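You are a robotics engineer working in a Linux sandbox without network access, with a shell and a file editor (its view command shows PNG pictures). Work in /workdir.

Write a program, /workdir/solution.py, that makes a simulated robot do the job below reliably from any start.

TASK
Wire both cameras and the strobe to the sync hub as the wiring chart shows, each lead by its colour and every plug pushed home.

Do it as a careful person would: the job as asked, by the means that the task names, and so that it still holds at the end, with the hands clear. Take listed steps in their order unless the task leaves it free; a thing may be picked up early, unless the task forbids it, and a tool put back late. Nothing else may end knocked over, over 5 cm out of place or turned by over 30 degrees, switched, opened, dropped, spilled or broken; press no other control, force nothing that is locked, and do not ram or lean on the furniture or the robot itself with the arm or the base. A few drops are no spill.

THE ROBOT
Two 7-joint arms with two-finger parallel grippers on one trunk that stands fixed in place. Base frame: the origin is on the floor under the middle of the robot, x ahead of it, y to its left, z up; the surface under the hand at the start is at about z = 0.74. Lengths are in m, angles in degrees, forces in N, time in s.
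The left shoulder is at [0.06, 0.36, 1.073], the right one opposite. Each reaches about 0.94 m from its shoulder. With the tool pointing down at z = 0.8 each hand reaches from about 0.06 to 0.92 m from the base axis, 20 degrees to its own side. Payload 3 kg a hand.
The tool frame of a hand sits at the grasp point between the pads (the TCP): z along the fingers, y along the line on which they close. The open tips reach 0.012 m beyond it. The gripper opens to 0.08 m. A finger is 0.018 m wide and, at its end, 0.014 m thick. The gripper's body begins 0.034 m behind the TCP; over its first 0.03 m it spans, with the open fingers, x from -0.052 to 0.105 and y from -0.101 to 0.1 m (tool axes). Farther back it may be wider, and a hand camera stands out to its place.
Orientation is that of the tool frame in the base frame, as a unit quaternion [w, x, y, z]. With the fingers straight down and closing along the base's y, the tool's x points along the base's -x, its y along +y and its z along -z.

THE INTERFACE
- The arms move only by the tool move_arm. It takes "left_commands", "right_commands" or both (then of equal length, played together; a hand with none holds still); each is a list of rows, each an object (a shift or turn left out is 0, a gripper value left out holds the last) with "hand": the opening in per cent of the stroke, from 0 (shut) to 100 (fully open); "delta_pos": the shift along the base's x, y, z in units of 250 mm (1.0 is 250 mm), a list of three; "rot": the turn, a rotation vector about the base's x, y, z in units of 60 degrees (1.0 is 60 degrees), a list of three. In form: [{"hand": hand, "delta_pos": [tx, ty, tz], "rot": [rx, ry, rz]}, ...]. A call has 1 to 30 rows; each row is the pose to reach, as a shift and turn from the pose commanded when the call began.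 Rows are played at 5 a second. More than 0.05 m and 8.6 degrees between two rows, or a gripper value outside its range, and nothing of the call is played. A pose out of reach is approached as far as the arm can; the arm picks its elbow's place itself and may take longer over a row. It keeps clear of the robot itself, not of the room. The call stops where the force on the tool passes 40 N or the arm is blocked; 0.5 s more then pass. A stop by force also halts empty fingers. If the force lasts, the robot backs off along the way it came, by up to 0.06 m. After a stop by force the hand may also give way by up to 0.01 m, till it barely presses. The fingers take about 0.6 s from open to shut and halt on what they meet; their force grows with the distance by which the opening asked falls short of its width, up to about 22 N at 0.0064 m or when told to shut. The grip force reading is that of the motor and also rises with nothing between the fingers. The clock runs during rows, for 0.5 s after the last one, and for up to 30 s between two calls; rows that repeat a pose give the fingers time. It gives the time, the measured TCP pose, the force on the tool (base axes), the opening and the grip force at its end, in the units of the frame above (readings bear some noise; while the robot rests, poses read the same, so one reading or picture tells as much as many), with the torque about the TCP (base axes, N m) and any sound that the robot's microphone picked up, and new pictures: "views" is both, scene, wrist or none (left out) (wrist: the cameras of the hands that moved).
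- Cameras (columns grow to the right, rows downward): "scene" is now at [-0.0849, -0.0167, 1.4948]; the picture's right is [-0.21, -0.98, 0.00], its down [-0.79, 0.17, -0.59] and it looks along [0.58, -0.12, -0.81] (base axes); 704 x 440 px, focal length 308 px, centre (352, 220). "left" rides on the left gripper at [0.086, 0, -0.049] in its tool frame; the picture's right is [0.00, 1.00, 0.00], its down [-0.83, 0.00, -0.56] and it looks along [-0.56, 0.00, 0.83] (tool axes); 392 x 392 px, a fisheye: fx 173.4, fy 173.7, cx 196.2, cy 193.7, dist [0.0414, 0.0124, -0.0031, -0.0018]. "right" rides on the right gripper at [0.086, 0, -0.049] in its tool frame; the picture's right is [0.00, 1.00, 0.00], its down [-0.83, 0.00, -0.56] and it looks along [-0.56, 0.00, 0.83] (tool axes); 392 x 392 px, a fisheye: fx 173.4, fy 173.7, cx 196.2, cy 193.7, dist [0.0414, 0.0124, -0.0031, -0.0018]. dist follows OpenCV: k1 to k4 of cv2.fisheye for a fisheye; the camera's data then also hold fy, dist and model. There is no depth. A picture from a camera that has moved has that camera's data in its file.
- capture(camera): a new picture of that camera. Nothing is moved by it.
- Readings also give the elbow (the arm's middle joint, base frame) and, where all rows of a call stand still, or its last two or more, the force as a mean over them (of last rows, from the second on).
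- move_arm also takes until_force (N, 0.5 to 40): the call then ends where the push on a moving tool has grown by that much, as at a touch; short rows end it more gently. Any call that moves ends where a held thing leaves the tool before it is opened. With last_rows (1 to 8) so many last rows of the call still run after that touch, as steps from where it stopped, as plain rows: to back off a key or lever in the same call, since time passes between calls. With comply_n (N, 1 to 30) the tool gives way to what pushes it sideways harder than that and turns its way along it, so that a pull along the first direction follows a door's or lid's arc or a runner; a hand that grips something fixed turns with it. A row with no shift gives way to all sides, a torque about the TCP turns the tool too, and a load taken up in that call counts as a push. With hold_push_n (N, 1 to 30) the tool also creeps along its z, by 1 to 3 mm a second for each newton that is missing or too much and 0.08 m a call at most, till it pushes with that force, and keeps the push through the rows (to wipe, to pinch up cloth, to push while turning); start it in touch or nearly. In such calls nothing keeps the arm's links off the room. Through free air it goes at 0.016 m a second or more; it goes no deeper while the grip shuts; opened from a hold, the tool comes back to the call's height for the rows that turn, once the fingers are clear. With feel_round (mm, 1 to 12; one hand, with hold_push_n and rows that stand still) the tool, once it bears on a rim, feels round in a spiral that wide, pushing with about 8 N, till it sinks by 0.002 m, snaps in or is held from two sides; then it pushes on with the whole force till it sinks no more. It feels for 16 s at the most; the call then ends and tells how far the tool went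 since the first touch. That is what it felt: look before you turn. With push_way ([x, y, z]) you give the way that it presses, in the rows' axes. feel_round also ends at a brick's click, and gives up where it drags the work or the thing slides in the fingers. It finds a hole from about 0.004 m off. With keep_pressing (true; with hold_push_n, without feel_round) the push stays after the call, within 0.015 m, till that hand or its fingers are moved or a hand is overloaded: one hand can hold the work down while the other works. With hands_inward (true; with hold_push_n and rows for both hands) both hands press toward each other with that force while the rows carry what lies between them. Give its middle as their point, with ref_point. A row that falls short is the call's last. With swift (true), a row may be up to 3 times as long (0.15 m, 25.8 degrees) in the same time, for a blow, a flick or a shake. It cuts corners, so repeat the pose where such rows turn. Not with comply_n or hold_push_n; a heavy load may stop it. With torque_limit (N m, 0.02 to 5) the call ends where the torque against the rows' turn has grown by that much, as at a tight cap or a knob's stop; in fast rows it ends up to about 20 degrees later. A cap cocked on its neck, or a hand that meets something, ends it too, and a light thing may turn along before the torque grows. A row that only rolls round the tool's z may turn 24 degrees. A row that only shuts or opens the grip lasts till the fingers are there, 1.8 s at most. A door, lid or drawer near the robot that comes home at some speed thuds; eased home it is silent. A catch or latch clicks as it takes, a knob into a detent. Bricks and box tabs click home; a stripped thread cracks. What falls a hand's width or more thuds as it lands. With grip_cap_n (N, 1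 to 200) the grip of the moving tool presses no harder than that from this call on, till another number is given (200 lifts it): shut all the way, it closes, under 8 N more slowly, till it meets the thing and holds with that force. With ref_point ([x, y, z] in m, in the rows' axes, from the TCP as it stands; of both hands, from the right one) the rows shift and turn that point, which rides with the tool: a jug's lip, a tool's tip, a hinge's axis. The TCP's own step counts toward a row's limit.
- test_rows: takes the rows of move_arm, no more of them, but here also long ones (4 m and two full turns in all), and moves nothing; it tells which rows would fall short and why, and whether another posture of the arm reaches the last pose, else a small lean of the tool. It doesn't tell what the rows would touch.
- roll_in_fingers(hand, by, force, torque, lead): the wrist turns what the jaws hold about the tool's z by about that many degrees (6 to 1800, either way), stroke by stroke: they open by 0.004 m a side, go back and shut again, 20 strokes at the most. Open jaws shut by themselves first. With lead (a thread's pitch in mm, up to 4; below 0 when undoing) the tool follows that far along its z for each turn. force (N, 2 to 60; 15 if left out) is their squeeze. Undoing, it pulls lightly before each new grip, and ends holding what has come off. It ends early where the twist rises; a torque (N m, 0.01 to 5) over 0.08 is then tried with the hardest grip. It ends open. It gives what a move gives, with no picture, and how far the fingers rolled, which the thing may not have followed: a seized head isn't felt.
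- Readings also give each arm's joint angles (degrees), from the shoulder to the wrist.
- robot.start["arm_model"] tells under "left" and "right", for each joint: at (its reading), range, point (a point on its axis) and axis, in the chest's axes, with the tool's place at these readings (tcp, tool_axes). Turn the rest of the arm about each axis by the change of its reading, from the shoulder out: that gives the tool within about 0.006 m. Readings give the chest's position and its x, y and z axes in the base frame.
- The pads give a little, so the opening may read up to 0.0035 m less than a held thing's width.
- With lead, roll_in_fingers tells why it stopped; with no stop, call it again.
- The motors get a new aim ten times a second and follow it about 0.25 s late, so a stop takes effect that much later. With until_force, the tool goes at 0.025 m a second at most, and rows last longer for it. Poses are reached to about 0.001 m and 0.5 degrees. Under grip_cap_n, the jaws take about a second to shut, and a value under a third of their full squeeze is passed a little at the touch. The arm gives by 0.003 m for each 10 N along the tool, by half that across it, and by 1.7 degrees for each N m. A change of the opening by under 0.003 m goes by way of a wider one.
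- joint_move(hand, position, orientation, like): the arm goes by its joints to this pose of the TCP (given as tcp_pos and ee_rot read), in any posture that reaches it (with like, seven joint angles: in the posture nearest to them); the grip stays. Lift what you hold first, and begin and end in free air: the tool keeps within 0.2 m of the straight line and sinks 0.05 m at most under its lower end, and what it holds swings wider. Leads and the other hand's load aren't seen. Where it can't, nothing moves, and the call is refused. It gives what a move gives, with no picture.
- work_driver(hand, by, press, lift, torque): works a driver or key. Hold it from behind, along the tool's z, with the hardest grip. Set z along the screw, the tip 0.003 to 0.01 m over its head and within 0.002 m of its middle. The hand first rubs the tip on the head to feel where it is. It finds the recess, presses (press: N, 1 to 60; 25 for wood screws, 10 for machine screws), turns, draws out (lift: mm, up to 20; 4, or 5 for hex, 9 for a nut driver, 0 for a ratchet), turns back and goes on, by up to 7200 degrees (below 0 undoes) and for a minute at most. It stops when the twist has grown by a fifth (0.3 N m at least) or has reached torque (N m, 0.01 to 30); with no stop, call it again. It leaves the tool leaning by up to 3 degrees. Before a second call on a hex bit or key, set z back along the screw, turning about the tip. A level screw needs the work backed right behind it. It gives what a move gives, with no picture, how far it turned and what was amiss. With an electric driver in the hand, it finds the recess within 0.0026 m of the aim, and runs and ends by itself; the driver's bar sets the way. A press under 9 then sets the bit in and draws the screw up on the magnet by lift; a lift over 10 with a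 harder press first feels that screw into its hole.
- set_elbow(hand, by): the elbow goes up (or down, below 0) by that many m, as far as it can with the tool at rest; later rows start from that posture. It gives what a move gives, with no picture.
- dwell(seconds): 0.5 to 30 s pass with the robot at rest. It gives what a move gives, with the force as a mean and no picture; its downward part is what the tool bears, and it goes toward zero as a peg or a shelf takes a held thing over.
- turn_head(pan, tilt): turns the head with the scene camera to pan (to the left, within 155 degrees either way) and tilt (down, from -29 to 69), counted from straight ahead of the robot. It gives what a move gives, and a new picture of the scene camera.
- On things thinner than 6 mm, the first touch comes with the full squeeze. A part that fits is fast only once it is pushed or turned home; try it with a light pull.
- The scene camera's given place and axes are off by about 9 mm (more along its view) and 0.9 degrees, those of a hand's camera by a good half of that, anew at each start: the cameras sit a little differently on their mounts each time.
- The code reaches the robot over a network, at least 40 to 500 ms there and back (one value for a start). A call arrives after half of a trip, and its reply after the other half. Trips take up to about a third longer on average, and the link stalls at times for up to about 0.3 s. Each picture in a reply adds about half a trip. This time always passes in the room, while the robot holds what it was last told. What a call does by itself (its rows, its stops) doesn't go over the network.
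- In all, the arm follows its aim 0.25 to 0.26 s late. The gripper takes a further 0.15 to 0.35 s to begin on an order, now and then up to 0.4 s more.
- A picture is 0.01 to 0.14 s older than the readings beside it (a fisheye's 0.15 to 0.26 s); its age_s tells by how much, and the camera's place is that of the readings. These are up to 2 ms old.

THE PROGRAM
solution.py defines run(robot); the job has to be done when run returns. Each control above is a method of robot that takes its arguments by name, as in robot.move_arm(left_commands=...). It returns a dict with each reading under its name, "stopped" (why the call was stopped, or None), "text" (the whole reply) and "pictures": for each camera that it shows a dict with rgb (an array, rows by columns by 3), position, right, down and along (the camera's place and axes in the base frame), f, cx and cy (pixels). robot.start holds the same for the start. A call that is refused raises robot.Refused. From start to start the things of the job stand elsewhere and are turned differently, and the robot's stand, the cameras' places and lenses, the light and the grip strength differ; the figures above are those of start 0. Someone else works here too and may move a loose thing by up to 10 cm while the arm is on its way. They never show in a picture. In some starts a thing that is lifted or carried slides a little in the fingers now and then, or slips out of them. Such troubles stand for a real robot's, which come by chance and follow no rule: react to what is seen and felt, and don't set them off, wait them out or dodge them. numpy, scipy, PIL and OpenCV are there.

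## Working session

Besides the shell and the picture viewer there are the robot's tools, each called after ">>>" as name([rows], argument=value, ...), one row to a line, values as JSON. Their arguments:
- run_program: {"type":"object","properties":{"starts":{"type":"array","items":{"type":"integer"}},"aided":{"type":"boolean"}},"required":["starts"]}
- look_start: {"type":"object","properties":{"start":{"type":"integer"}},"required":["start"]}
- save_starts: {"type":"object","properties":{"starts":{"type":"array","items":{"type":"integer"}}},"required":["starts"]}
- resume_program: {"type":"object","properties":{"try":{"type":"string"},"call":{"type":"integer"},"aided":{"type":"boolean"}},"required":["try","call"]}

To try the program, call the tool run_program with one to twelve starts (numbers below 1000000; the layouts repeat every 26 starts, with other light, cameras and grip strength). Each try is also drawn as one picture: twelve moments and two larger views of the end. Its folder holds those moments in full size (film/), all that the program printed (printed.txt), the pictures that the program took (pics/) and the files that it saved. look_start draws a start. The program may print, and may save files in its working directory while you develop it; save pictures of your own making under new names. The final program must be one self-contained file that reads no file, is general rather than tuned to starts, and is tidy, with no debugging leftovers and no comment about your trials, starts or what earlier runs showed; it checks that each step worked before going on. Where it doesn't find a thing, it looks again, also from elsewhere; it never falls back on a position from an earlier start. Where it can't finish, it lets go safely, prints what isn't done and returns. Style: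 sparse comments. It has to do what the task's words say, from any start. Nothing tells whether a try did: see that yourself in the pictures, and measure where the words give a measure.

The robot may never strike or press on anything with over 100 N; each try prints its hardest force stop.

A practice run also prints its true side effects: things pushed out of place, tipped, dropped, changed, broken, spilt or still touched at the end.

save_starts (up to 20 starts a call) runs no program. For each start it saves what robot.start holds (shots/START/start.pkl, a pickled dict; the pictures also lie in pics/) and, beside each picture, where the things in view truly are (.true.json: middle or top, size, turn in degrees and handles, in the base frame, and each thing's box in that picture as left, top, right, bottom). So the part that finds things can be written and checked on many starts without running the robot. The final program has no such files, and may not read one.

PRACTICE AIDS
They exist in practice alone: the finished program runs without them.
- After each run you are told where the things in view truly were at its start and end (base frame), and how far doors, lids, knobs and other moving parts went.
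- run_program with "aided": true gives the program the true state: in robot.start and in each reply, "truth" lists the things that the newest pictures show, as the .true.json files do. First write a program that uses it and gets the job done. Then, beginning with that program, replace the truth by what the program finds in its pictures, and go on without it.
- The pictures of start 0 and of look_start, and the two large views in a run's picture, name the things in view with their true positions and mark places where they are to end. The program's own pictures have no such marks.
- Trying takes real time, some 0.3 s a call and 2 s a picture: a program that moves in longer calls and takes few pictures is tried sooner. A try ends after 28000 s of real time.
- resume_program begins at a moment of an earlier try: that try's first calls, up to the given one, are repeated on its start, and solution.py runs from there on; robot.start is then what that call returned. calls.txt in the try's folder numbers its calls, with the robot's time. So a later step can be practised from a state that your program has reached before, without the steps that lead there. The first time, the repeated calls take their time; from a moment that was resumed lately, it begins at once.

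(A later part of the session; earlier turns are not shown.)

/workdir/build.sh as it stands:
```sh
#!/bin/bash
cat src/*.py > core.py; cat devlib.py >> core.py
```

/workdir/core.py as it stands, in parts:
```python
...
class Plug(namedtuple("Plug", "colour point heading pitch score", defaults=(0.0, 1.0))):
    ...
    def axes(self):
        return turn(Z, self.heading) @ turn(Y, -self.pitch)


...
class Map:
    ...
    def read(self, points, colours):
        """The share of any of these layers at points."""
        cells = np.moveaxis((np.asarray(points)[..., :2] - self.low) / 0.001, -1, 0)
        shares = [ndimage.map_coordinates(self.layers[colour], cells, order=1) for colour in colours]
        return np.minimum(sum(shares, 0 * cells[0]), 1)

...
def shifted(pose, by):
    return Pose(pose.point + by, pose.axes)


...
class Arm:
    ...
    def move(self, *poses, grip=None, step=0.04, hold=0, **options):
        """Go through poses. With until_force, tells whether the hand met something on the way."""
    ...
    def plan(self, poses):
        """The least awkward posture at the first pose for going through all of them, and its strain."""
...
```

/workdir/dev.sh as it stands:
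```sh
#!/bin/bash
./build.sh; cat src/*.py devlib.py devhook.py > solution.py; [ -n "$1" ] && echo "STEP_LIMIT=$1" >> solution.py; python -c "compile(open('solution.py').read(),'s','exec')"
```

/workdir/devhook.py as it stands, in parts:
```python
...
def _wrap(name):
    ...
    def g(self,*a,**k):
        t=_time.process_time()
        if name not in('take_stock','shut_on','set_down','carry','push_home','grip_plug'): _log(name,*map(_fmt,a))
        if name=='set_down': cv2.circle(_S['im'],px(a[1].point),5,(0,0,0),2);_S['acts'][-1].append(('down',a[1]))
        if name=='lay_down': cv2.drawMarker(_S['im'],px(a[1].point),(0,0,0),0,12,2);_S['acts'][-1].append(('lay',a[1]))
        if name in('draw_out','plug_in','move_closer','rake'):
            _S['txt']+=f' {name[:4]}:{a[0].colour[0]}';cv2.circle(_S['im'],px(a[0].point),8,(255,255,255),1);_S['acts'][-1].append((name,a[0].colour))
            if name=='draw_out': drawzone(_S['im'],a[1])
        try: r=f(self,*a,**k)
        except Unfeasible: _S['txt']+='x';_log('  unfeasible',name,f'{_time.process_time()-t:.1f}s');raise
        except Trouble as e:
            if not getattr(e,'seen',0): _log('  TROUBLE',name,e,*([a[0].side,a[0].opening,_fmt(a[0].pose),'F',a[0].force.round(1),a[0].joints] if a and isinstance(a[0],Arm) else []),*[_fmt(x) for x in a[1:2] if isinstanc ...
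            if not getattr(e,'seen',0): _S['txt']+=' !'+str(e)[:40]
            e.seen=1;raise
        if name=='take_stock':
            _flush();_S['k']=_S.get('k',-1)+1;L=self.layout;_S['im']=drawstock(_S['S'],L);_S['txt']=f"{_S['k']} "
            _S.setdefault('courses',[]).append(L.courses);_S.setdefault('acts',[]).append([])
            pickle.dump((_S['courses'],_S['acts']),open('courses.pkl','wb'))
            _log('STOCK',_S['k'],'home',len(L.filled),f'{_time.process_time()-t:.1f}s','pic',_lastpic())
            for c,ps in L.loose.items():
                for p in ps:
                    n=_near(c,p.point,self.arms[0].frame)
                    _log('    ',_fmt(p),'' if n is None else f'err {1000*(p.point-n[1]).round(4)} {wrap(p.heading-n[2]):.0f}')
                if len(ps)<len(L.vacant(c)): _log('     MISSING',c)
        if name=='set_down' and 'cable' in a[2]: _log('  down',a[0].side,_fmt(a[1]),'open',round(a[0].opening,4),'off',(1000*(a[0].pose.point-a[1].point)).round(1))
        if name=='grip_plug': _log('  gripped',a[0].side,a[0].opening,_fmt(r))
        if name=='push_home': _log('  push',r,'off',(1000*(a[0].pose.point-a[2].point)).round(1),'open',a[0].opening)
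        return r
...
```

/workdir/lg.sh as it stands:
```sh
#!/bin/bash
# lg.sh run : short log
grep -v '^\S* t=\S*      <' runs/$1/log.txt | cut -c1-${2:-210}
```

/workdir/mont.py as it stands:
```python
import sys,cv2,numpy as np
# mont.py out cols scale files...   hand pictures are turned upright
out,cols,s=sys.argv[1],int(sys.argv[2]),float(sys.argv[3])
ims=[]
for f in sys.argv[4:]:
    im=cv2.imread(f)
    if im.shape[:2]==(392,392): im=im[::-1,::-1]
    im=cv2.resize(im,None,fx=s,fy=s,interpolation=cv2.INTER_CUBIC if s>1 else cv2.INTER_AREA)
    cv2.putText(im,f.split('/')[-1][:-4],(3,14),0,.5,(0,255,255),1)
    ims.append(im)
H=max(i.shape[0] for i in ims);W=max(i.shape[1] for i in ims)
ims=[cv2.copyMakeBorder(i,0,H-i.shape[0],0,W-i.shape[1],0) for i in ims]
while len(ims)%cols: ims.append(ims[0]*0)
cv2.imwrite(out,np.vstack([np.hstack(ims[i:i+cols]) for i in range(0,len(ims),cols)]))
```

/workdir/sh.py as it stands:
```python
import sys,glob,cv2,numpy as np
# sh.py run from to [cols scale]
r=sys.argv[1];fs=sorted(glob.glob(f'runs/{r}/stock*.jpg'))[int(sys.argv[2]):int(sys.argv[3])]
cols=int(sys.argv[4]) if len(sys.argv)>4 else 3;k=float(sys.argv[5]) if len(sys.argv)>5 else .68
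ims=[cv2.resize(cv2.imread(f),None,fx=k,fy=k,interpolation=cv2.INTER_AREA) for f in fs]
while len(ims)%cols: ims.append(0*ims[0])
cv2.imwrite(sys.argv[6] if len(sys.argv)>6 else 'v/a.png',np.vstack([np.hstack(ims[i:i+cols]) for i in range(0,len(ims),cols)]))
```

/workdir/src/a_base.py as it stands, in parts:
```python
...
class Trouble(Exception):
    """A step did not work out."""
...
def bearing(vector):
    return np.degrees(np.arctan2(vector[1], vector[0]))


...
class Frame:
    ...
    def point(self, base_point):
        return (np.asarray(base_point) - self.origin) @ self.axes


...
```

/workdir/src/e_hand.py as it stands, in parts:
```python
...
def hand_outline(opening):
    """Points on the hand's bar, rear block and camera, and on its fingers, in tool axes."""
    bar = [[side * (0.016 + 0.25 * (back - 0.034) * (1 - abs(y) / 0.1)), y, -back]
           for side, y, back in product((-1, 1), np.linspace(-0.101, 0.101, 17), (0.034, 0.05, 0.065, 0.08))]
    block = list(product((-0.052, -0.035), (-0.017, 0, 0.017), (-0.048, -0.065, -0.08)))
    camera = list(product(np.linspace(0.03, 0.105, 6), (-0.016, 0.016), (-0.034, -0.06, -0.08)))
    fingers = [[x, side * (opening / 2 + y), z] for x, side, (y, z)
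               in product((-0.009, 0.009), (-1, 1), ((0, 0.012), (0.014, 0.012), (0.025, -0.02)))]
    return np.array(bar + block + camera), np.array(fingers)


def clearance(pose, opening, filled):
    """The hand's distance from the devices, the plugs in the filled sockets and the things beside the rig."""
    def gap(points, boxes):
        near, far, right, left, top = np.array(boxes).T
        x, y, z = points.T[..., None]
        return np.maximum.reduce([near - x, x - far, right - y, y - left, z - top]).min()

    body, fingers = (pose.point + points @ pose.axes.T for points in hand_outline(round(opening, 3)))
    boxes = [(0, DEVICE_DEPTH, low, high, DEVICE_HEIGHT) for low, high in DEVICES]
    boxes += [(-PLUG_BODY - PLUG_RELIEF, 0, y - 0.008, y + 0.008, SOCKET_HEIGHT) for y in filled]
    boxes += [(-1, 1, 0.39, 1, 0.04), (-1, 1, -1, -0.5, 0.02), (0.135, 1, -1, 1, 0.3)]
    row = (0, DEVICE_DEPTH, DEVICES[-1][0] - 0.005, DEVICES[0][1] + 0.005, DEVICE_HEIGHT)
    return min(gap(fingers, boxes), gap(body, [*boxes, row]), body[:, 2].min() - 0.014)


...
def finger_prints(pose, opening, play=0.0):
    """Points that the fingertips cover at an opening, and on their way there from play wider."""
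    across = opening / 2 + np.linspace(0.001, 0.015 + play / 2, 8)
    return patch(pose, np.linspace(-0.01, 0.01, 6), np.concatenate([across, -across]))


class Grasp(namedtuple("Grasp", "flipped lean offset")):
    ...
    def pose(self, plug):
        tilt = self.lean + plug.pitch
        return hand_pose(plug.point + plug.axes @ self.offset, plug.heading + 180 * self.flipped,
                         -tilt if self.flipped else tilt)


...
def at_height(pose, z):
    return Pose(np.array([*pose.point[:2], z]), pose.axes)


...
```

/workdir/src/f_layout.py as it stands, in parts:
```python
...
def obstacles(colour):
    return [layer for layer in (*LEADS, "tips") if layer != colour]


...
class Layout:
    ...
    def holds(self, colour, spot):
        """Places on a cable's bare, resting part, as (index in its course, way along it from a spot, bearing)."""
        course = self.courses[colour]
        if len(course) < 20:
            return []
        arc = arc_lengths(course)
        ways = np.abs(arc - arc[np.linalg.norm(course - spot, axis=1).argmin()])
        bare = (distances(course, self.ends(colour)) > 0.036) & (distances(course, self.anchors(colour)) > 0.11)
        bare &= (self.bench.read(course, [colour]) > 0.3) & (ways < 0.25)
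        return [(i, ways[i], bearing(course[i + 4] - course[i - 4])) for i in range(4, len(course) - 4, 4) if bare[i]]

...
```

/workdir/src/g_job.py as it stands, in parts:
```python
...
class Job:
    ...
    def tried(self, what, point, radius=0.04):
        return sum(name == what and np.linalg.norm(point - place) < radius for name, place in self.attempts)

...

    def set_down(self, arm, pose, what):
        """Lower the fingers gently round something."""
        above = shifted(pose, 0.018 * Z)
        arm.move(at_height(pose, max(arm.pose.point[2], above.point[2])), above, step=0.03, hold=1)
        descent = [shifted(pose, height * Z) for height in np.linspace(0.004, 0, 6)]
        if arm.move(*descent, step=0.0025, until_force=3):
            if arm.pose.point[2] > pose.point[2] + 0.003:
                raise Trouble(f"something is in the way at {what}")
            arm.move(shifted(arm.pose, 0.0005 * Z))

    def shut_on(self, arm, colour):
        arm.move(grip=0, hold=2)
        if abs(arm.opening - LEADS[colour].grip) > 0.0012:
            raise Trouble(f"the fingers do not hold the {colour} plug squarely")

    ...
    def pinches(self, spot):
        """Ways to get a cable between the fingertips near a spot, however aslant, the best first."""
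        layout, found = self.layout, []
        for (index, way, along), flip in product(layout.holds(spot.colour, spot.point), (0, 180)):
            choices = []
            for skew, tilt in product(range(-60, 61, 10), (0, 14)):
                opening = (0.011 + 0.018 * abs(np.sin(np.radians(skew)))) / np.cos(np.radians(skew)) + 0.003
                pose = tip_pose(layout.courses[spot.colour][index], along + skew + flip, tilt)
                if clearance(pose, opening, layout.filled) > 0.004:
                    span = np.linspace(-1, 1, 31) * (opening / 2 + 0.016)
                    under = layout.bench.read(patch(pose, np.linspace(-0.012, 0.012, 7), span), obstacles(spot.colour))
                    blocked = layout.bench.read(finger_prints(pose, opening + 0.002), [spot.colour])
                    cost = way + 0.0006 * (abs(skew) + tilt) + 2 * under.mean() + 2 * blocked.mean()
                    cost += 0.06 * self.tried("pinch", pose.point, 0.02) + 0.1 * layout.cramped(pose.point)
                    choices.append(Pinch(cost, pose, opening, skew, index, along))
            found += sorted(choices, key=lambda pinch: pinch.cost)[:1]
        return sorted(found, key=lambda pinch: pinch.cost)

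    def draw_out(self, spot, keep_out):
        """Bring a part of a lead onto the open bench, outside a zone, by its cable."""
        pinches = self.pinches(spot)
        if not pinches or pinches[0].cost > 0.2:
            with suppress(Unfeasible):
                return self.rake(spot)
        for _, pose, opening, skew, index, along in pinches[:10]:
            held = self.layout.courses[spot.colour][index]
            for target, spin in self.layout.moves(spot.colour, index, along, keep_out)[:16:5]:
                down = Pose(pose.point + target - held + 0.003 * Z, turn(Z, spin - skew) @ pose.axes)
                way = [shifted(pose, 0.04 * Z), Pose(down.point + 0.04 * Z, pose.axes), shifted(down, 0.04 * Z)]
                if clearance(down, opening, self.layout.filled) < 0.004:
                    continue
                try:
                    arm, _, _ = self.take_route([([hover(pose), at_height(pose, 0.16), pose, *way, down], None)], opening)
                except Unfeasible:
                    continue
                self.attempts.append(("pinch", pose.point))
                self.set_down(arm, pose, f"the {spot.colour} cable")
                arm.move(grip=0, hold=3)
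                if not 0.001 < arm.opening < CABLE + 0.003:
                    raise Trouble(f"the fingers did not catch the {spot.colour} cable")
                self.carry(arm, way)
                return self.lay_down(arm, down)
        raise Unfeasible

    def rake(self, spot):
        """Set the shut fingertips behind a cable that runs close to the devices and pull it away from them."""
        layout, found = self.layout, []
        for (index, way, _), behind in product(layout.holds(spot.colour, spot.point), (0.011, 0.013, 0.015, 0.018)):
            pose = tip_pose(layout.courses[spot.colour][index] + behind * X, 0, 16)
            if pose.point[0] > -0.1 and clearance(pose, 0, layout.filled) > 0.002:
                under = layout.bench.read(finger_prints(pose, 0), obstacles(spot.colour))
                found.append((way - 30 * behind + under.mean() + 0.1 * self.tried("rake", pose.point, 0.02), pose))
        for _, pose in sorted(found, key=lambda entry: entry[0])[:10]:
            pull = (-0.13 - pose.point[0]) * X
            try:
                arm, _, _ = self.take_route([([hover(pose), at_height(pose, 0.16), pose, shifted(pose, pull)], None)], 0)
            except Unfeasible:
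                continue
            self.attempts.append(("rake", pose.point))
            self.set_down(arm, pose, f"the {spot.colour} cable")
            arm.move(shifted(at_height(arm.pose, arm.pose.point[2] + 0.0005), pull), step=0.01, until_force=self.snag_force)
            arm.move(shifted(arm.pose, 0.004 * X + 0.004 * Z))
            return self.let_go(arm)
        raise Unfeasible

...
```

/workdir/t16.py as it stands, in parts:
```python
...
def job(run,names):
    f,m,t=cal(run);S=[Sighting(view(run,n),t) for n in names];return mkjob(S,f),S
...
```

```bash
cd /workdir && sed -i "s/append(('down',a\[1\]))/append(('down',tuple(a[1])))/; s/append(('lay',a\[1\]))/append(('lay',tuple(a[1])))/" devhook.py && for s in 17 3 24 5 12 7 18 22; do echo "== $s"; ./lg.sh 019_start$s 170 | grep -v -e FINAL -e '^ ' -e Trace -e _pickle -e '^$' -e END; done; python mont.py v/a.png 4 0.6 $(for s in 17 3 24 5 12 7 18 22; do ls runs/019_start$s/stock*.jpg; done)
```

```text
== 17
[33 t=54] STOCK 0 home 0 7.1s pic 040_right
[33 t=54] draw_out <blue [-0.1078  0.0457  0.002 ] h0 p0 s1.00> .
[38 t=76]   down left P([-0.106  0.01   0.012] yaw-90) open 0.0148 off [-0.6 -0.7  0.4]
[40 t=81] lay_down left P([-0.13  -0.01   0.015] yaw-90)
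== 3
[33 t=51] STOCK 0 home 0 7.2s pic 039_right
[33 t=51] draw_out <white [-0.0967  0.102   0.002 ] h0 p0 s1.00> .
[38 t=71]   down right P([-0.0962  0.1     0.012 ] yaw125) open 0.0214 off [-0.1 -1.7  0.3]
[40 t=78] lay_down right P([-0.15   0.1    0.015] yaw90)
== 24
[37 t=60] STOCK 0 home 0 10.5s pic 044_right
[37 t=60] move_closer <green [ 0.024 -0.092  0.092] h40 p0 s1.02>
[43 t=75]   sight <green [ 0.0249 -0.0922  0.0931] h40 p9 s0.93> err(along,across,up) [-1.1  2.3 -0.7] h -51.7 p -2.9
[46 t=82]   gripped left 0.0108 G(f1 l6 [-0.0047 -0.      0.0109])
[47 t=92] lay_down left P([-0.1624 -0.0941  0.0169] yaw-120)
== 5
[33 t=55] STOCK 0 home 0 7.3s pic 040_right
[33 t=55] draw_out <white [-0.0392  0.118   0.002 ] h0 p0 s1.00> .
[33 t=55] rake <white [-0.0392  0.118   0.002 ] h0 p0 s1.00>
[33 t=55]   unfeasible rake 0.1s
[33 t=55]   unfeasible draw_out 1.0s
[33 t=55] draw_out <yellow [-0.024  0.142  0.006] h60 p0 s1.18> .
[37 t=75]   TROUBLE set_down something is in the way at the yellow cable right 0.0217 P([-0.0763  0.0449  0.0162] yaw32) F [-0.3 -0.2  0.3] [35.7 50.4  0.3 90.9 -0.3 38.7
== 12
[33 t=54] STOCK 0 home 0 6.9s pic 041_right
[33 t=54] draw_out <blue [-0.1019 -0.108   0.002 ] h0 p0 s1.00> .
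[38 t=76]   down right P([-0.1068 -0.072   0.012 ] yaw98) open 0.0145 off [0.8 0.  0.4]
[40 t=84] lay_down right P([-0.18  -0.052  0.015] yaw90)
== 7
[33 t=60] STOCK 0 home 0 7.3s pic 042_right
[33 t=60] draw_out <yellow [-0.1158  0.146   0.002 ] h0 p0 s1.00> .
[38 t=84]   down left P([-0.1156  0.144   0.012 ] yaw-81) open 0.0134 off [0.5 0.1 0.4]
[40 t=92] lay_down left P([-0.18   0.104  0.015] yaw-90)
== 18
[33 t=60] STOCK 0 home 0 7.2s pic 041_right
[33 t=60] draw_out <white [-0.14   0.104  0.002] h0 p0 s1.00> .
[38 t=83]   down right P([-0.1424  0.07    0.012 ] yaw84) open 0.0141 off [1.3 1.1 0.5]
[40 t=89] lay_down right P([-0.18   0.09   0.015] yaw90)
== 22
[33 t=51] STOCK 0 home 0 7.1s pic 039_right
[33 t=51] draw_out <white [-0.0436  0.096   0.002 ] h0 p0 s1.00> .
[37 t=70]   down right P([-0.0508  0.0792  0.0138] yaw16) open 0.056 off [-0.5  0.4  1.5]
[39 t=82] lay_down right P([-0.2228  0.0792  0.0168] yaw76)
```

View /workdir/v/a.png

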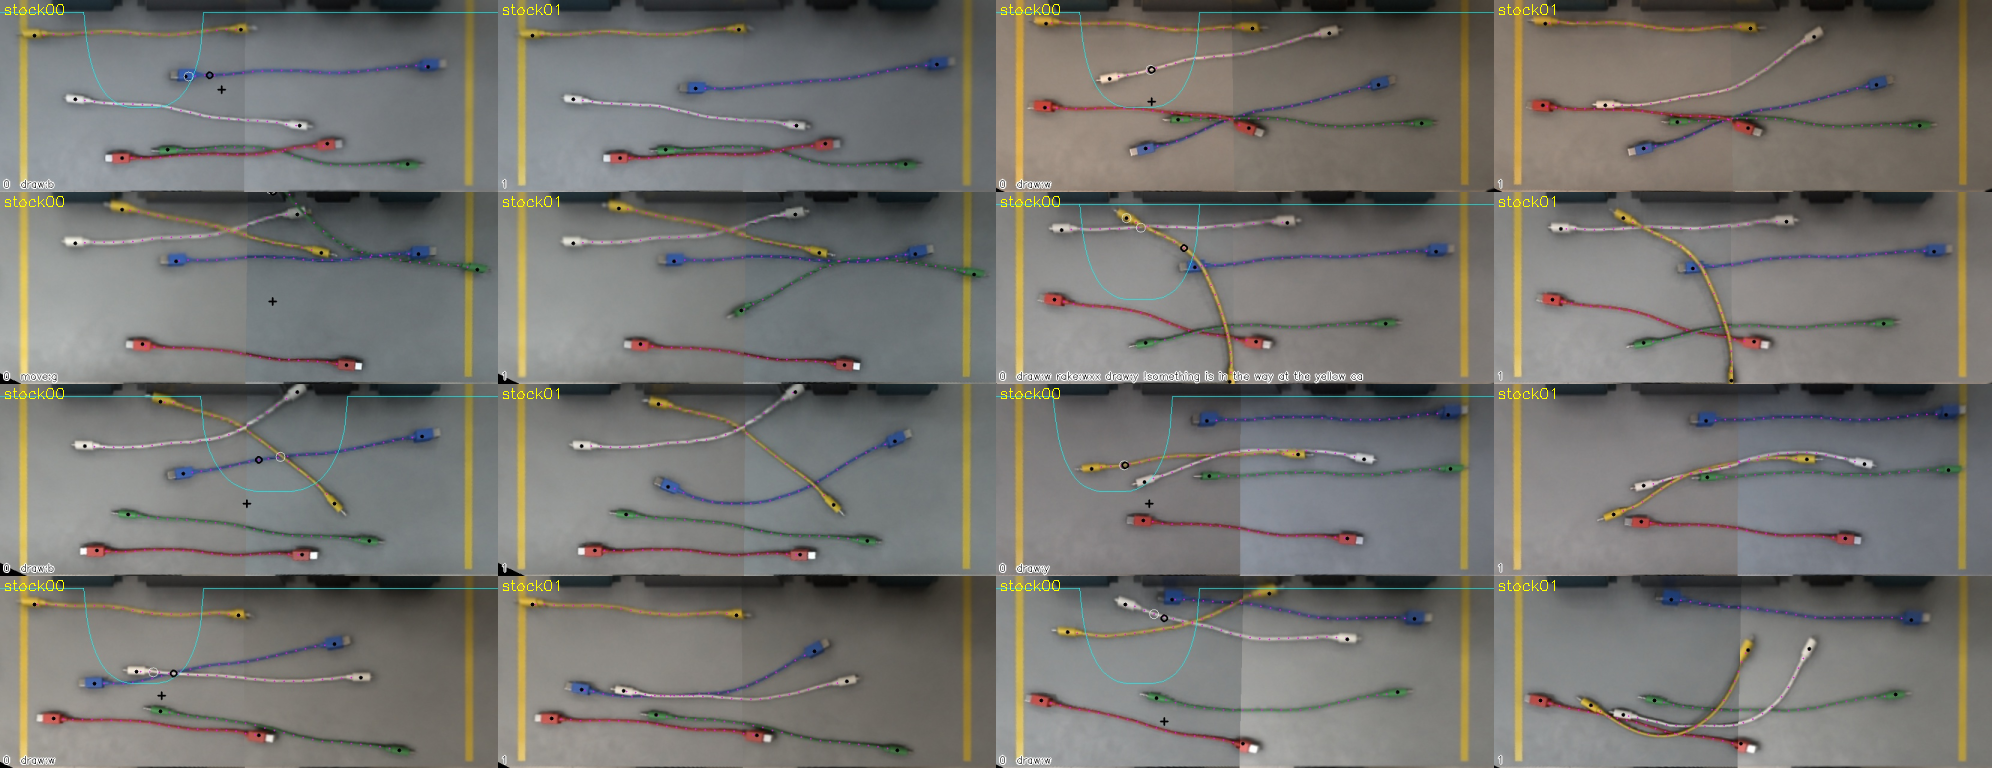

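```bash
cd /workdir && python - <<'E'
p='/workdir/src/e_hand.py';s=open(p).read()
s=s.replace('''    """Points on the hand's bar, rear block and camera, and on its fingers, in tool axes."""''','''    """Points on the hand's bar, on its rear block and camera, and on its fingers, in tool axes."""''')
s=s.replace("product((-0.052, -0.035), (-0.017, 0, 0.017), (-0.048","product((-0.052, -0.035), (-0.019, 0, 0.019), (-0.048")
s=s.replace("product(np.linspace(0.03, 0.105, 6), (-0.016, 0.016),","product(np.linspace(0.03, 0.105, 6), (-0.022, 0.022),")
s=s.replace("return np.array(bar + block + camera), np.array(fingers)","return np.array(bar), np.array(block + camera), np.array(fingers)")
s=s.replace("    body, fingers = (pose","    bar, fittings, fingers = (pose")
s=s.replace("    return min(gap(fingers, boxes), gap(body, [*boxes, row]), body[:, 2].min() - 0.014)","    return min(gap(bar, [*boxes, row]), gap(fittings, boxes), gap(fingers, boxes), fittings[:, 2].min() - 0.014)")
open(p,'w').write(s)
p='/workdir/src/f_layout.py';s=open(p).read()
s=s.replace("for i in range(4, len(course) - 4, 4) if bare[i]]","for i in range(4, len(course) - 4) if bare[i]]")
open(p,'w').write(s)
p='/workdir/src/g_job.py';s=open(p).read()
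s=s.replace("product(layout.holds(spot.colour, spot.point), (0, 180))","product(layout.holds(spot.colour, spot.point)[::4], (0, 180))")
old=s[s.index("    def set_down("):s.index("    def shut_on(")]
s=s.replace(old,'''    def set_down(self, arm, pose, what, slack=0.003):
        """Lower the fingers gently round something."""
        above = at_height(pose, max(pose.point[2] + 0.018, 0.06))
        arm.move(at_height(pose, max(arm.pose.point[2], above.point[2])), above, step=0.03, hold=1)
        heights = [*np.linspace(0.018, 0.006, 5), *np.linspace(0.004, 0, 6)]
        if arm.move(*[shifted(pose, height * Z) for height in heights], step=0.005, until_force=3):
            if arm.pose.point[2] > pose.point[2] + slack:
                raise Trouble(f"something is in the way at {what}")
            arm.move(shifted(arm.pose, 0.0005 * Z))

''')
s=s.replace('''self.set_down(arm, pose, f"the {spot.colour} cable")''','''self.set_down(arm, pose, f"the {spot.colour} cable", slack=0.006)''')
s=s.replace("(0.011, 0.013, 0.015, 0.018)","(0.009, 0.011, 0.013, 0.015, 0.018)")
s=s.replace("""            if pose.point[0] > -0.1 and clearance(pose, 0, layout.filled) > 0.002:
                under = layout.bench.read(finger_prints(pose, 0), obstacles(spot.colour))
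                found.append((way - 30 * behind + under.mean() + 0.1 * self.tried("rake", pose.point, 0.02), pose))""","""            room = clearance(pose, 0, layout.filled)
            if pose.point[0] > -0.1 and room > 0.002:
                cost = way - 30 * behind + layout.bench.read(finger_prints(pose, 0), obstacles(spot.colour)).mean()
                cost -= 20 * min(clearance(shifted(pose, side * Y), 0, layout.filled) for side in (-0.005, 0.005))
                found.append((cost + 0.1 * self.tried("rake", pose.point, 0.02), pose))""")
s=s.replace("""            room = clearance(pose, 0, layout.filled)
            if pose.point[0] > -0.1 and room > 0.002:""","""            if pose.point[0] > -0.1 and clearance(pose, 0, layout.filled) > 0.002:""")
s=s.replace("""cost -= 20 * min(clearance""","""cost -= 20 * min(clearance""")
open(p,'w').write(s)
E
./build.sh; cat > t17.py <<'E'
from t16 import *
import re,os
def last_looks(run,k):
    line=[l for l in open(f'runs/{run}/log.txt') if f'STOCK {k} ' in l][0];n=int(line.split('pic ')[1].split('_')[0])
    return [f'{n-1:03d}_left',f'{n:03d}_right']
if __name__=='__main__':
  for s,c in ((3,'yellow'),(18,'yellow'),(17,'yellow'),(5,'white'),(7,'blue'),(22,'blue')):
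    run=f'019_start{s}';j,S=job(run,last_looks(run,0))
    def tr(routes,grip):
        p=routes[0][0][2];print('   route',p.point.round(4),round(bearing(-p.axes[:,0])),grip,round(clearance(p,grip,[]),4),[round(a.plan(routes[0][0])[0],1) for a in j.arms]);raise KeyError
    j.take_route=tr
    for p in j.layout.loose[c]:
        P=j.pinches(p);print(s,c,p.point.round(3),[(round(q.cost,2),q.skew) for q in P[:1]])
        try: j.rake(p)
        except KeyError: pass
        except Unfeasible: print('   no rake')
    print('    d range',(-1000*j.layout.courses[c][::15,0]).round())
E
python t17.py
```

```text
3 yellow [-0.028 -0.068  0.006] []
   route [-0.0083  0.144   0.014 ] 0 0 0.0023 [np.float64(3.2), np.float64(0.5)]
3 yellow [-0.02   0.276  0.006] []
   route [-0.0083  0.144   0.014 ] 0 0 0.0023 [np.float64(3.2), np.float64(0.5)]
    d range [27. 26. 28. 30. 30. 28. 24. 20. 20. 20. 20. 18.]
18 yellow [-0.046 -0.038  0.006] []
   route [-0.0213  0.144   0.014 ] 0 0 0.0038 [np.float64(1.3), np.float64(0.6)]
18 yellow [-0.028  0.302  0.006] []
   route [-0.0213  0.144   0.014 ] 0 0 0.0038 [np.float64(1.3), np.float64(0.6)]
    d range [45. 42. 44. 44. 44. 42. 36. 32. 30. 30. 28. 28.]
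17 yellow [-0.04   0.302  0.006] [(np.float64(0.05), 10)]
   route [-0.0201  0.144   0.014 ] 0 0 0.0038 [np.float64(1.0), np.float64(0.5)]
17 yellow [-0.03  -0.042  0.006] []
   route [-0.0201  0.144   0.014 ] 0 0 0.0038 [np.float64(1.0), np.float64(0.5)]
    d range [39. 38. 38. 35. 34. 34. 38. 38. 38. 34. 30. 30.]
5 white [-0.044  0.25   0.006] []
   route [-0.0351  0.15    0.014 ] 0 0 0.003 [np.float64(0.7), np.float64(0.7)]
5 white [-0.032 -0.126  0.006] []
   no rake
    d range [43. 42. 42. 42. 40. 36. 38. 40. 40. 36. 34. 31. 30.]
7 blue [-0.042  0.008  0.006] []
   route [-0.0213 -0.14    0.014 ] 0 0 0.0038 [np.float64(0.7), np.float64(1.0)]
7 blue [-0.032 -0.394  0.006] []
   route [-0.0253 -0.248   0.014 ] 0 0 0.0038 [np.float64(0.5), np.float64(1.8)]
    d range [42. 40. 40. 38. 36. 36. 36. 38. 40. 40. 38. 35. 30. 30.]
22 blue [-0.052 -0.338  0.006] [(np.float64(0.15), 60)]
   route [-0.0353 -0.248   0.014 ] 0 0 0.0038 [np.float64(0.6), np.float64(1.1)]
22 blue [-0.02   0.066  0.006] [(np.float64(0.25), -60)]
   route [-0.0271 -0.14    0.014 ] 0 0 0.0038 [np.float64(0.6), np.float64(0.8)]
    d range [52. 50. 50. 50. 52. 50. 46. 39. 34. 28. 24. 24. 20. 20.]
```

```bash
cd /workdir && python - <<'E'
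p='/workdir/src/f_layout.py';s=open(p).read()
s=s.replace("bare &= (self.bench.read(course, [colour]) > 0.3) & (ways < 0.25)","bare &= self.bench.read(course, [colour]) > 0.3")
open(p,'w').write(s)
p='/workdir/src/g_job.py';s=open(p).read()
s=s.replace("""        for (index, way, along), flip in product(layout.holds(spot.colour, spot.point)[::4], (0, 180)):
""","""        holds = sorted(layout.holds(spot.colour, spot.point)[::4], key=lambda hold: hold[1])[:26]
        for (index, way, along), flip in product(holds, (0, 180)):
""")
open(p,'w').write(s)
E
./dev.sh 14
```

```text
(no output)
```

>>> run_program(starts=[17,3,24,5,12,7,18,22], aided=true)

```text
start 17: the program ran to its end; ended at 669 s after 253 calls; force stops 0; side effects: none; picture: runs/020_start17/film.png
truly, at the start (base frame, m): red lead middle [0.358, 0.034, 0.744]; red plug middle [0.352, 0.207, 0.747], turned 0.0 degrees; red plug middle [0.373, -0.139, 0.747], turned -174.0 degrees; green lead middle [0.355, -0.071, 0.743]; green plug middle [0.364, 0.131, 0.746], turned 2.0 degrees; green plug middle [0.34, -0.273, 0.746], turned 180.0 degrees; white lead middle [0.427, 0.093, 0.743]; white plug middle [0.448, 0.279, 0.746], turned -7.0 degrees; white plug middle [0.405, -0.092, 0.746], turned 173.0 degrees; blue lead middle [0.495, -0.102, 0.743]; blue plug middle [0.487, 0.102, 0.747], turned 2.0 degrees; blue plug middle [0.503, -0.305, 0.747], turned -178.0 degrees; yellow lead middle [0.559, 0.178, 0.743]; yellow plug middle [0.555, 0.352, 0.746], turned 1.0 degrees; yellow plug middle [0.564, 0.004, 0.746], turned -179.0 degrees; logger battery middle [0.555, -0.48, 0.748], turned 7.0 degrees
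truly, at the end (base frame, m): red lead middle [0.358, 0.034, 0.744]; red plug middle [0.352, 0.207, 0.747], turned 0.0 degrees; red plug middle [0.373, -0.139, 0.747], turned -174.0 degrees; green lead middle [0.354, -0.071, 0.743]; green plug middle [0.363, 0.132, 0.746], turned 1.0 degrees; green plug middle [0.339, -0.274, 0.746], turned 179.0 degrees; white lead middle [0.45, -0.006, 0.752]; white plug middle [0.581, 0.049, 0.78], turned -91.0 degrees; white plug middle [0.395, -0.167, 0.747], turned 172.0 degrees; blue lead middle [0.495, -0.121, 0.762]; blue plug middle [0.582, 0.003, 0.78], turned -90.0 degrees; blue plug middle [0.582, -0.244, 0.781], turned -91.0 degrees; yellow lead middle [0.494, 0.166, 0.768]; yellow plug middle [0.583, 0.241, 0.78], turned -91.0 degrees; yellow plug middle [0.583, 0.093, 0.78], turned -91.0 degrees; diffuser cap middle [0.385, 0.54, 0.746], turned 90.0 degrees
A blue plug is in its socket.
A blue plug is in its socket.
A yellow plug is in its socket.
A yellow plug is in its socket.
A white plug is in its socket.
Giving up: too many setbacks.
Not wired: red, green, white.

start 3: the program ran to its end; ended at 654 s after 272 calls; force stops 0; side effects: none; picture: runs/020_start3/film.png
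truly, at the start (base frame, m): red lead middle [0.378, 0.202, 0.745]; red plug middle [0.386, 0.375, 0.747], turned -4.0 degrees; red plug middle [0.351, 0.031, 0.748], turned 161.0 degrees; green lead middle [0.361, -0.048, 0.744]; green plug middle [0.365, 0.156, 0.746], turned 1.0 degrees; green plug middle [0.359, -0.252, 0.746], turned -179.0 degrees; white lead middle [0.471, 0.085, 0.743]; white plug middle [0.433, 0.268, 0.746], turned 12.0 degrees; white plug middle [0.508, -0.098, 0.746], turned -168.0 degrees; blue lead middle [0.374, 0.016, 0.743]; blue plug middle [0.317, 0.21, 0.747], turned 13.0 degrees; blue plug middle [0.424, -0.181, 0.747], turned -166.0 degrees; yellow lead middle [0.52, 0.201, 0.743]; yellow plug middle [0.526, 0.375, 0.746], turned -2.0 degrees; yellow plug middle [0.516, 0.027, 0.746], turned 178.0 degrees; lens middle [0.415, 0.505, 0.759], turned 90.0 degrees
truly, at the end (base frame, m): red lead middle [0.373, 0.24, 0.744]; red plug middle [0.387, 0.413, 0.747], turned -5.0 degrees; red plug middle [0.354, 0.068, 0.749], turned 172.0 degrees; green lead middle [0.364, -0.045, 0.744]; green plug middle [0.35, 0.156, 0.746], turned 13.0 degrees; green plug middle [0.357, -0.249, 0.746], turned 178.0 degrees; white lead middle [0.402, 0.124, 0.745]; white plug middle [0.406, 0.305, 0.747], turned -169.0 degrees; white plug middle [0.312, -0.018, 0.747], turned -60.0 degrees; blue lead middle [0.372, 0.016, 0.743]; blue plug middle [0.316, 0.211, 0.747], turned 15.0 degrees; blue plug middle [0.423, -0.181, 0.747], turned -166.0 degrees; yellow lead middle [0.411, 0.23, 0.755]; yellow plug middle [0.533, 0.291, 0.78], turned -91.0 degrees; yellow plug middle [0.377, 0.076, 0.746], turned -174.0 degrees; lens middle [0.415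, 0.505, 0.759], turned 90.0 degrees
truly, parts that move: tag box left inner wall turns from 90 (shut) to 0 (open) degrees: 0 at the start, 0 to 0 on the way, 0 at the end
A yellow plug is in its socket.
Giving up: too many setbacks.
Not wired: red, blue, yellow, green, white.

start 24: the program ran to its end; ended at 702 s after 272 calls; force stops 0; side effects: none; picture: runs/020_start24/film.png
truly, at the start (base frame, m): red lead middle [0.293, -0.049, 0.743]; red plug middle [0.31, 0.123, 0.747], turned -5.0 degrees; red plug middle [0.277, -0.222, 0.747], turned 175.0 degrees; green lead middle [0.476, -0.242, 0.765]; green plug middle [0.572, -0.092, 0.834], turned 2.0 degrees; green plug middle [0.435, -0.433, 0.746], turned 170.0 degrees; white lead middle [0.494, 0.044, 0.743]; white plug middle [0.479, 0.23, 0.746], turned 0.0 degrees; white plug middle [0.524, -0.14, 0.746], turned -172.0 degrees; blue lead middle [0.453, -0.136, 0.743]; blue plug middle [0.448, 0.067, 0.747], turned 2.0 degrees; blue plug middle [0.459, -0.339, 0.747], turned -177.0 degrees; yellow lead middle [0.5, -0.011, 0.744]; yellow plug middle [0.536, 0.159, 0.746], turned -10.0 degrees; yellow plug middle [0.461, -0.18, 0.746], turned 166.0 degrees; wiring chart middle [0.812, 0.082, 0.873], turned -90.0 degrees
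truly, at the end (base frame, m): red lead middle [0.444, 0.159, 0.768]; red plug middle [0.532, 0.235, 0.78], turned -90.0 degrees; red plug middle [0.532, 0.088, 0.78], turned -90.0 degrees; green lead middle [0.32, -0.171, 0.744]; green plug middle [0.314, 0.027, 0.746], turned 173.0 degrees; green plug middle [0.404, -0.35, 0.746], turned 40.0 degrees; white lead middle [0.389, -0.041, 0.754]; white plug middle [0.531, -0.002, 0.78], turned -90.0 degrees; white plug middle [0.426, -0.131, 0.747], turned -104.0 degrees; blue lead middle [0.32, -0.113, 0.744]; blue plug middle [0.407, 0.05, 0.747], turned -47.0 degrees; blue plug middle [0.376, -0.281, 0.747], turned -136.0 degrees; yellow lead middle [0.444, 0.117, 0.77]; yellow plug middle [0.533, 0.191, 0.78], turned 90.0 degrees; yellow plug middle [0.533, 0.043, 0.78], turned 90.0 degrees; camera module middle [0.415, 0.485, 0.761], turned -76.0 degrees
A yellow plug is in its socket.
A yellow plug is in its socket.
A red plug is in its socket.
A red plug is in its socket.
A white plug is in its socket.
Giving up: too many setbacks.
Not wired: blue, green, white.

start 5: the program ran to its end; ended at 734 s after 281 calls; force stops 0; side effects: none; picture: runs/020_start5/film.png
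truly, at the start (base frame, m): red lead middle [0.501, 0.088, 0.743]; red plug middle [0.533, 0.258, 0.747], turned -9.0 degrees; red plug middle [0.464, -0.081, 0.747], turned 172.0 degrees; green lead middle [0.487, -0.089, 0.744]; green plug middle [0.461, 0.112, 0.746], turned 11.0 degrees; green plug middle [0.496, -0.293, 0.746], turned -177.0 degrees; white lead middle [0.656, 0.057, 0.743]; white plug middle [0.65, 0.244, 0.746], turned 0.0 degrees; white plug middle [0.663, -0.13, 0.746], turned -178.0 degrees; blue lead middle [0.605, -0.173, 0.743]; blue plug middle [0.588, 0.03, 0.747], turned 5.0 degrees; blue plug middle [0.615, -0.376, 0.747], turned -179.0 degrees; yellow lead middle [0.556, 0.022, 0.75]; yellow plug middle [0.671, 0.142, 0.746], turned -26.0 degrees; yellow plug middle [0.397, -0.033, 0.746], turned 91.0 degrees; lens middle [0.565, 0.405, 0.759], turned 90.0 degrees
truly, at the end (base frame, m): red lead middle [0.49, 0.089, 0.743]; red plug middle [0.533, 0.257, 0.747], turned -15.0 degrees; red plug middle [0.471, -0.082, 0.747], turned -178.0 degrees; green lead middle [0.479, -0.089, 0.744]; green plug middle [0.459, 0.114, 0.746], turned 1.0 degrees; green plug middle [0.495, -0.292, 0.746], turned -178.0 degrees; white lead middle [0.595, -0.104, 0.759]; white plug middle [0.681, -0.002, 0.781], turned -90.0 degrees; white plug middle [0.681, -0.197, 0.779], turned -89.0 degrees; blue lead middle [0.596, -0.173, 0.759]; blue plug middle [0.682, -0.047, 0.78], turned -90.0 degrees; blue plug middle [0.683, -0.295, 0.78], turned -90.0 degrees; yellow lead middle [0.554, -0.179, 0.754]; yellow plug middle [0.551, -0.282, 0.748], turned -64.0 degrees; yellow plug middle [0.415, -0.103, 0.746], turned -111.0 degrees; diffuser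 cap middle [0.485, 0.49, 0.746], turned 90.0 degrees
Setback: something is in the way at the white cable.
A white plug is in its socket.
A white plug is in its socket.
A blue plug is in its socket.
A blue plug is in its socket.
Setback: the fingers did not catch the yellow cable.
Setback: the fingers did not catch the yellow cable.
Giving up: too many setbacks.
Not wired: red, yellow, green.

start 12: the program ran to its end; ended at 652 s after 250 calls; force stops 0; side effects: none; picture: runs/020_start12/film.png
truly, at the start (base frame, m): red lead middle [0.284, -0.026, 0.743]; red plug middle [0.288, 0.147, 0.747], turned -1.0 degrees; red plug middle [0.281, -0.2, 0.747], turned 179.0 degrees; green lead middle [0.324, -0.106, 0.743]; green plug middle [0.347, 0.097, 0.746], turned -6.0 degrees; green plug middle [0.303, -0.308, 0.746], turned 174.0 degrees; white lead middle [0.479, -0.02, 0.744]; white plug middle [0.46, 0.164, 0.746], turned -2.0 degrees; white plug middle [0.549, -0.189, 0.746], turned -145.0 degrees; blue lead middle [0.446, -0.195, 0.743]; blue plug middle [0.413, 0.006, 0.747], turned 9.0 degrees; blue plug middle [0.476, -0.396, 0.747], turned -172.0 degrees; yellow lead middle [0.468, -0.116, 0.744]; yellow plug middle [0.536, 0.042, 0.746], turned -15.0 degrees; yellow plug middle [0.363, -0.253, 0.746], turned 133.0 degrees; logger battery middle [0.505, -0.58, 0.748], turned 7.0 degrees
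truly, at the end (base frame, m): red lead middle [0.284, -0.026, 0.743]; red plug middle [0.288, 0.147, 0.747], turned -1.0 degrees; red plug middle [0.281, -0.2, 0.747], turned 179.0 degrees; green lead middle [0.362, -0.204, 0.753]; green plug middle [0.533, -0.142, 0.78], turned -90.0 degrees; green plug middle [0.302, -0.365, 0.746], turned -169.0 degrees; white lead middle [0.445, -0.144, 0.766]; white plug middle [0.531, -0.052, 0.78], turned 90.0 degrees; white plug middle [0.531, -0.247, 0.78], turned 90.0 degrees; blue lead middle [0.443, -0.222, 0.764]; blue plug middle [0.532, -0.097, 0.78], turned -90.0 degrees; blue plug middle [0.533, -0.345, 0.78], turned -90.0 degrees; yellow lead middle [0.444, 0.068, 0.768]; yellow plug middle [0.532, 0.141, 0.78], turned -89.0 degrees; yellow plug middle [0.533, -0.007, 0.78], turned -91.0 degrees; motion logger middle [0.385, -0.57, 0.748], turned -10.0 degrees
A white plug is in its socket.
A white plug is in its socket.
A yellow plug is in its socket.
A yellow plug is in its socket.
A blue plug is in its socket.
A blue plug is in its socket.
A green plug is in its socket.
Setback: the left arm cannot get there: it found no way there; nothing moved.
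Setback: the left arm cannot get there: it found no way there; nothing moved.
Giving up: too many setbacks.
Not wired: red, green.

start 7: the program ran to its end; ended at 622 s after 220 calls; force stops 0; side effects: none; picture: runs/020_start7/film.png
truly, at the start (base frame, m): red lead middle [0.321, 0.042, 0.743]; red plug middle [0.336, 0.215, 0.747], turned -5.0 degrees; red plug middle [0.306, -0.131, 0.747], turned 175.0 degrees; green lead middle [0.415, -0.099, 0.743]; green plug middle [0.41, 0.105, 0.746], turned 2.0 degrees; green plug middle [0.423, -0.303, 0.746], turned -178.0 degrees; white lead middle [0.443, 0.029, 0.744]; white plug middle [0.402, 0.209, 0.746], turned 17.0 degrees; white plug middle [0.439, -0.156, 0.746], turned 171.0 degrees; blue lead middle [0.507, -0.094, 0.743]; blue plug middle [0.501, 0.109, 0.747], turned 2.0 degrees; blue plug middle [0.514, -0.298, 0.747], turned -177.0 degrees; yellow lead middle [0.442, 0.126, 0.743]; yellow plug middle [0.423, 0.299, 0.746], turned 6.0 degrees; yellow plug middle [0.446, -0.048, 0.746], turned 177.0 degrees; wiring chart middle [0.745, 0.143, 0.873], turned -85.0 degrees
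truly, at the end (base frame, m): red lead middle [0.379, 0.216, 0.758]; red plug middle [0.304, 0.34, 0.747], turned -3.0 degrees; red plug middle [0.532, 0.188, 0.781], turned -92.0 degrees; green lead middle [0.415, -0.098, 0.743]; green plug middle [0.421, 0.106, 0.746], turned -5.0 degrees; green plug middle [0.421, -0.302, 0.746], turned -177.0 degrees; white lead middle [0.358, -0.027, 0.744]; white plug middle [0.356, 0.155, 0.746], turned -13.0 degrees; white plug middle [0.436, -0.187, 0.747], turned -134.0 degrees; blue lead middle [0.507, -0.094, 0.743]; blue plug middle [0.501, 0.109, 0.747], turned 2.0 degrees; blue plug middle [0.514, -0.298, 0.747], turned -177.0 degrees; yellow lead middle [0.451, 0.204, 0.768]; yellow plug middle [0.533, 0.291, 0.78], turned -99.0 degrees; yellow plug middle [0.533, 0.143, 0.78], turned -90.0 degrees; lens middle [0.415, 0.505, 0.759], turned 90.0 degrees
truly, parts that move: tag box left inner wall turns from 90 (shut) to 0 (open) degrees: 0 at the start, 0 to 0 on the way, 0 at the end
A yellow plug is in its socket.
Setback: the fingers did not catch the yellow cable.
Setback: the fingers did not catch the yellow cable.
A yellow plug is in its socket.
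A red plug is in its socket.
Setback: the right arm cannot get there: it found no way there; nothing moved.
Setback: the right arm cannot get there: it found no way there; nothing moved.
Setback: the right arm cannot get there: it found no way there; nothing moved.
Setback: the right arm cannot get there: it found no way there; nothing moved.
Giving up: too many setbacks.
Not wired: red, blue, green, white.

start 18: the program ran to its end; ended at 708 s after 256 calls; force stops 0; side effects: none; picture: runs/020_start18/film.png
truly, at the start (base frame, m): red lead middle [0.366, 0.194, 0.743]; red plug middle [0.377, 0.367, 0.747], turned -3.0 degrees; red plug middle [0.349, 0.022, 0.747], turned 171.0 degrees; green lead middle [0.357, -0.007, 0.743]; green plug middle [0.39, 0.194, 0.746], turned -9.0 degrees; green plug middle [0.324, -0.208, 0.746], turned 171.0 degrees; white lead middle [0.446, 0.043, 0.744]; white plug middle [0.456, 0.23, 0.746], turned -1.0 degrees; white plug middle [0.445, -0.143, 0.746], turned -180.0 degrees; blue lead middle [0.465, 0.099, 0.743]; blue plug middle [0.435, 0.3, 0.747], turned 1.0 degrees; blue plug middle [0.5, -0.101, 0.747], turned -171.0 degrees; yellow lead middle [0.557, 0.23, 0.743]; yellow plug middle [0.568, 0.404, 0.746], turned -3.0 degrees; yellow plug middle [0.548, 0.057, 0.746], turned 177.0 degrees; lens middle [0.465, 0.505, 0.759], turned 90.0 degrees
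truly, at the end (base frame, m): red lead middle [0.494, 0.259, 0.767]; red plug middle [0.582, 0.335, 0.78], turned -90.0 degrees; red plug middle [0.582, 0.188, 0.78], turned -90.0 degrees; green lead middle [0.353, -0.009, 0.743]; green plug middle [0.387, 0.192, 0.746], turned -10.0 degrees; green plug middle [0.323, -0.21, 0.746], turned 172.0 degrees; white lead middle [0.494, 0.0, 0.76]; white plug middle [0.581, 0.098, 0.78], turned -89.0 degrees; white plug middle [0.581, -0.097, 0.78], turned -91.0 degrees; blue lead middle [0.449, 0.083, 0.744]; blue plug middle [0.424, 0.281, 0.747], turned 10.0 degrees; blue plug middle [0.399, -0.105, 0.747], turned 149.0 degrees; yellow lead middle [0.494, 0.215, 0.765]; yellow plug middle [0.583, 0.291, 0.78], turned -90.0 degrees; yellow plug middle [0.583, 0.143, 0.78], turned -90.0 degrees; knurled nut middle [0.385, 0.51, 0.748], turned 90.0 degrees
truly, parts that move: tag box left front ear turns from 90 (shut) to 0 (open) degrees: -0 at the start, -0 to -0 on the way, -0 at the end
A yellow plug is in its socket.
A yellow plug is in its socket.
A red plug is in its socket.
A red plug is in its socket.
A white plug is in its socket.
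Setback: the fingers do not hold the white plug squarely.
A white plug is in its socket.
Giving up: too many setbacks.
Not wired: blue, green, white.

start 22: the program ran to its end; ended at 743 s after 306 calls; force stops 0; side effects: none; picture: runs/020_start22/film.png
truly, at the start (base frame, m): red lead middle [0.368, 0.211, 0.743]; red plug middle [0.406, 0.38, 0.747], turned -13.0 degrees; red plug middle [0.331, 0.041, 0.747], turned 167.0 degrees; green lead middle [0.397, -0.008, 0.743]; green plug middle [0.412, 0.194, 0.746], turned -13.0 degrees; green plug middle [0.419, -0.21, 0.746], turned -174.0 degrees; white lead middle [0.524, 0.058, 0.743]; white plug middle [0.565, 0.239, 0.746], turned -18.0 degrees; white plug middle [0.508, -0.127, 0.746], turned 177.0 degrees; blue lead middle [0.556, -0.036, 0.743]; blue plug middle [0.574, 0.167, 0.747], turned -2.0 degrees; blue plug middle [0.54, -0.238, 0.747], turned 176.0 degrees; yellow lead middle [0.535, 0.167, 0.745]; yellow plug middle [0.519, 0.338, 0.746], turned -5.0 degrees; yellow plug middle [0.585, 0.001, 0.746], turned -163.0 degrees; lens middle [0.465, 0.505, 0.759], turned 90.0 degrees
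truly, at the end (base frame, m): red lead middle [0.493, 0.26, 0.768]; red plug middle [0.582, 0.335, 0.78], turned -90.0 degrees; red plug middle [0.582, 0.188, 0.78], turned -90.0 degrees; green lead middle [0.494, -0.117, 0.762]; green plug middle [0.583, 0.008, 0.78], turned -90.0 degrees; green plug middle [0.583, -0.239, 0.78], turned -90.0 degrees; white lead middle [0.353, 0.062, 0.746]; white plug middle [0.391, 0.237, 0.747], turned -13.0 degrees; white plug middle [0.352, -0.098, 0.747], turned 152.0 degrees; blue lead middle [0.496, -0.071, 0.76]; blue plug middle [0.582, 0.054, 0.78], turned -92.0 degrees; blue plug middle [0.582, -0.195, 0.78], turned -90.0 degrees; yellow lead middle [0.494, 0.219, 0.77]; yellow plug middle [0.583, 0.291, 0.78], turned 91.0 degrees; yellow plug middle [0.583, 0.143, 0.78], turned 90.0 degrees; knurled nut middle [0.385, 0.51, 0.748], turned 90.0 degrees
truly, parts that move: tag box left front ear turns from 90 (shut) to 0 (open) degrees: -0 at the start, -0 to -0 on the way, -0 at the end
A blue plug is in its socket.
A blue plug is in its socket.
A yellow plug is in its socket.
A yellow plug is in its socket.
A green plug is in its socket.
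A green plug is in its socket.
A red plug is in its socket.
A red plug is in its socket.
Giving up: too many setbacks.
Not wired: red, white.
```

```bash
cd /workdir; python sh.py 020_start3 0 14 3 .68 v/a.png; python sh.py 020_start5 0 14 3 .68 v/b.png; python sh.py 020_start7 0 14 3 .68 v/c.png; for s in 5 7 12 18; do echo == $s; ./lg.sh 020_start$s 330 | grep -e TROUBLE -e stopped; done
```

```text
== 5
[37 t=74]   TROUBLE set_down something is in the way at the white cable right 0.0001 P([-0.0372  0.1498  0.0221] yaw0) F [0.1 0.7 1.1] [46.1 62.8 -6.2 70.  -9.4 36.2 50.4] P([-0.0355  0.15    0.014 ] yaw-0) pic 040_right
[265 t=700]   TROUBLE draw_out the fingers did not catch the yellow cable pic 300_right
[277 t=727]   TROUBLE draw_out the fingers did not catch the yellow cable pic 313_right
== 7
[87 t=234]   TROUBLE draw_out the fingers did not catch the yellow cable pic 104_right
[99 t=270]   TROUBLE draw_out the fingers did not catch the yellow cable pic 118_right
[199 t=573]   TROUBLE draw_out the right arm cannot get there: it found no way there; nothing moved pic 237_right
[204 t=588]   TROUBLE draw_out the right arm cannot get there: it found no way there; nothing moved pic 244_right
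[209 t=602]   TROUBLE draw_out the right arm cannot get there: it found no way there; nothing moved pic 250_right
[214 t=618]   TROUBLE draw_out the right arm cannot get there: it found no way there; nothing moved pic 257_right
== 12
[241 t=634]   TROUBLE draw_out the left arm cannot get there: it found no way there; nothing moved pic 280_right
[246 t=648]   TROUBLE draw_out the left arm cannot get there: it found no way there; nothing moved pic 286_right
== 18
[233 t=642]   TROUBLE shut_on the fingers do not hold the white plug squarely right 0.0002 P([-0.1666  0.0909  0.0253] yaw83) F [-0.6 -1.3  6.5] [ 50.9  43.7   4.9 105.8   2.2  22.3 -30.4] pic 270_right
```

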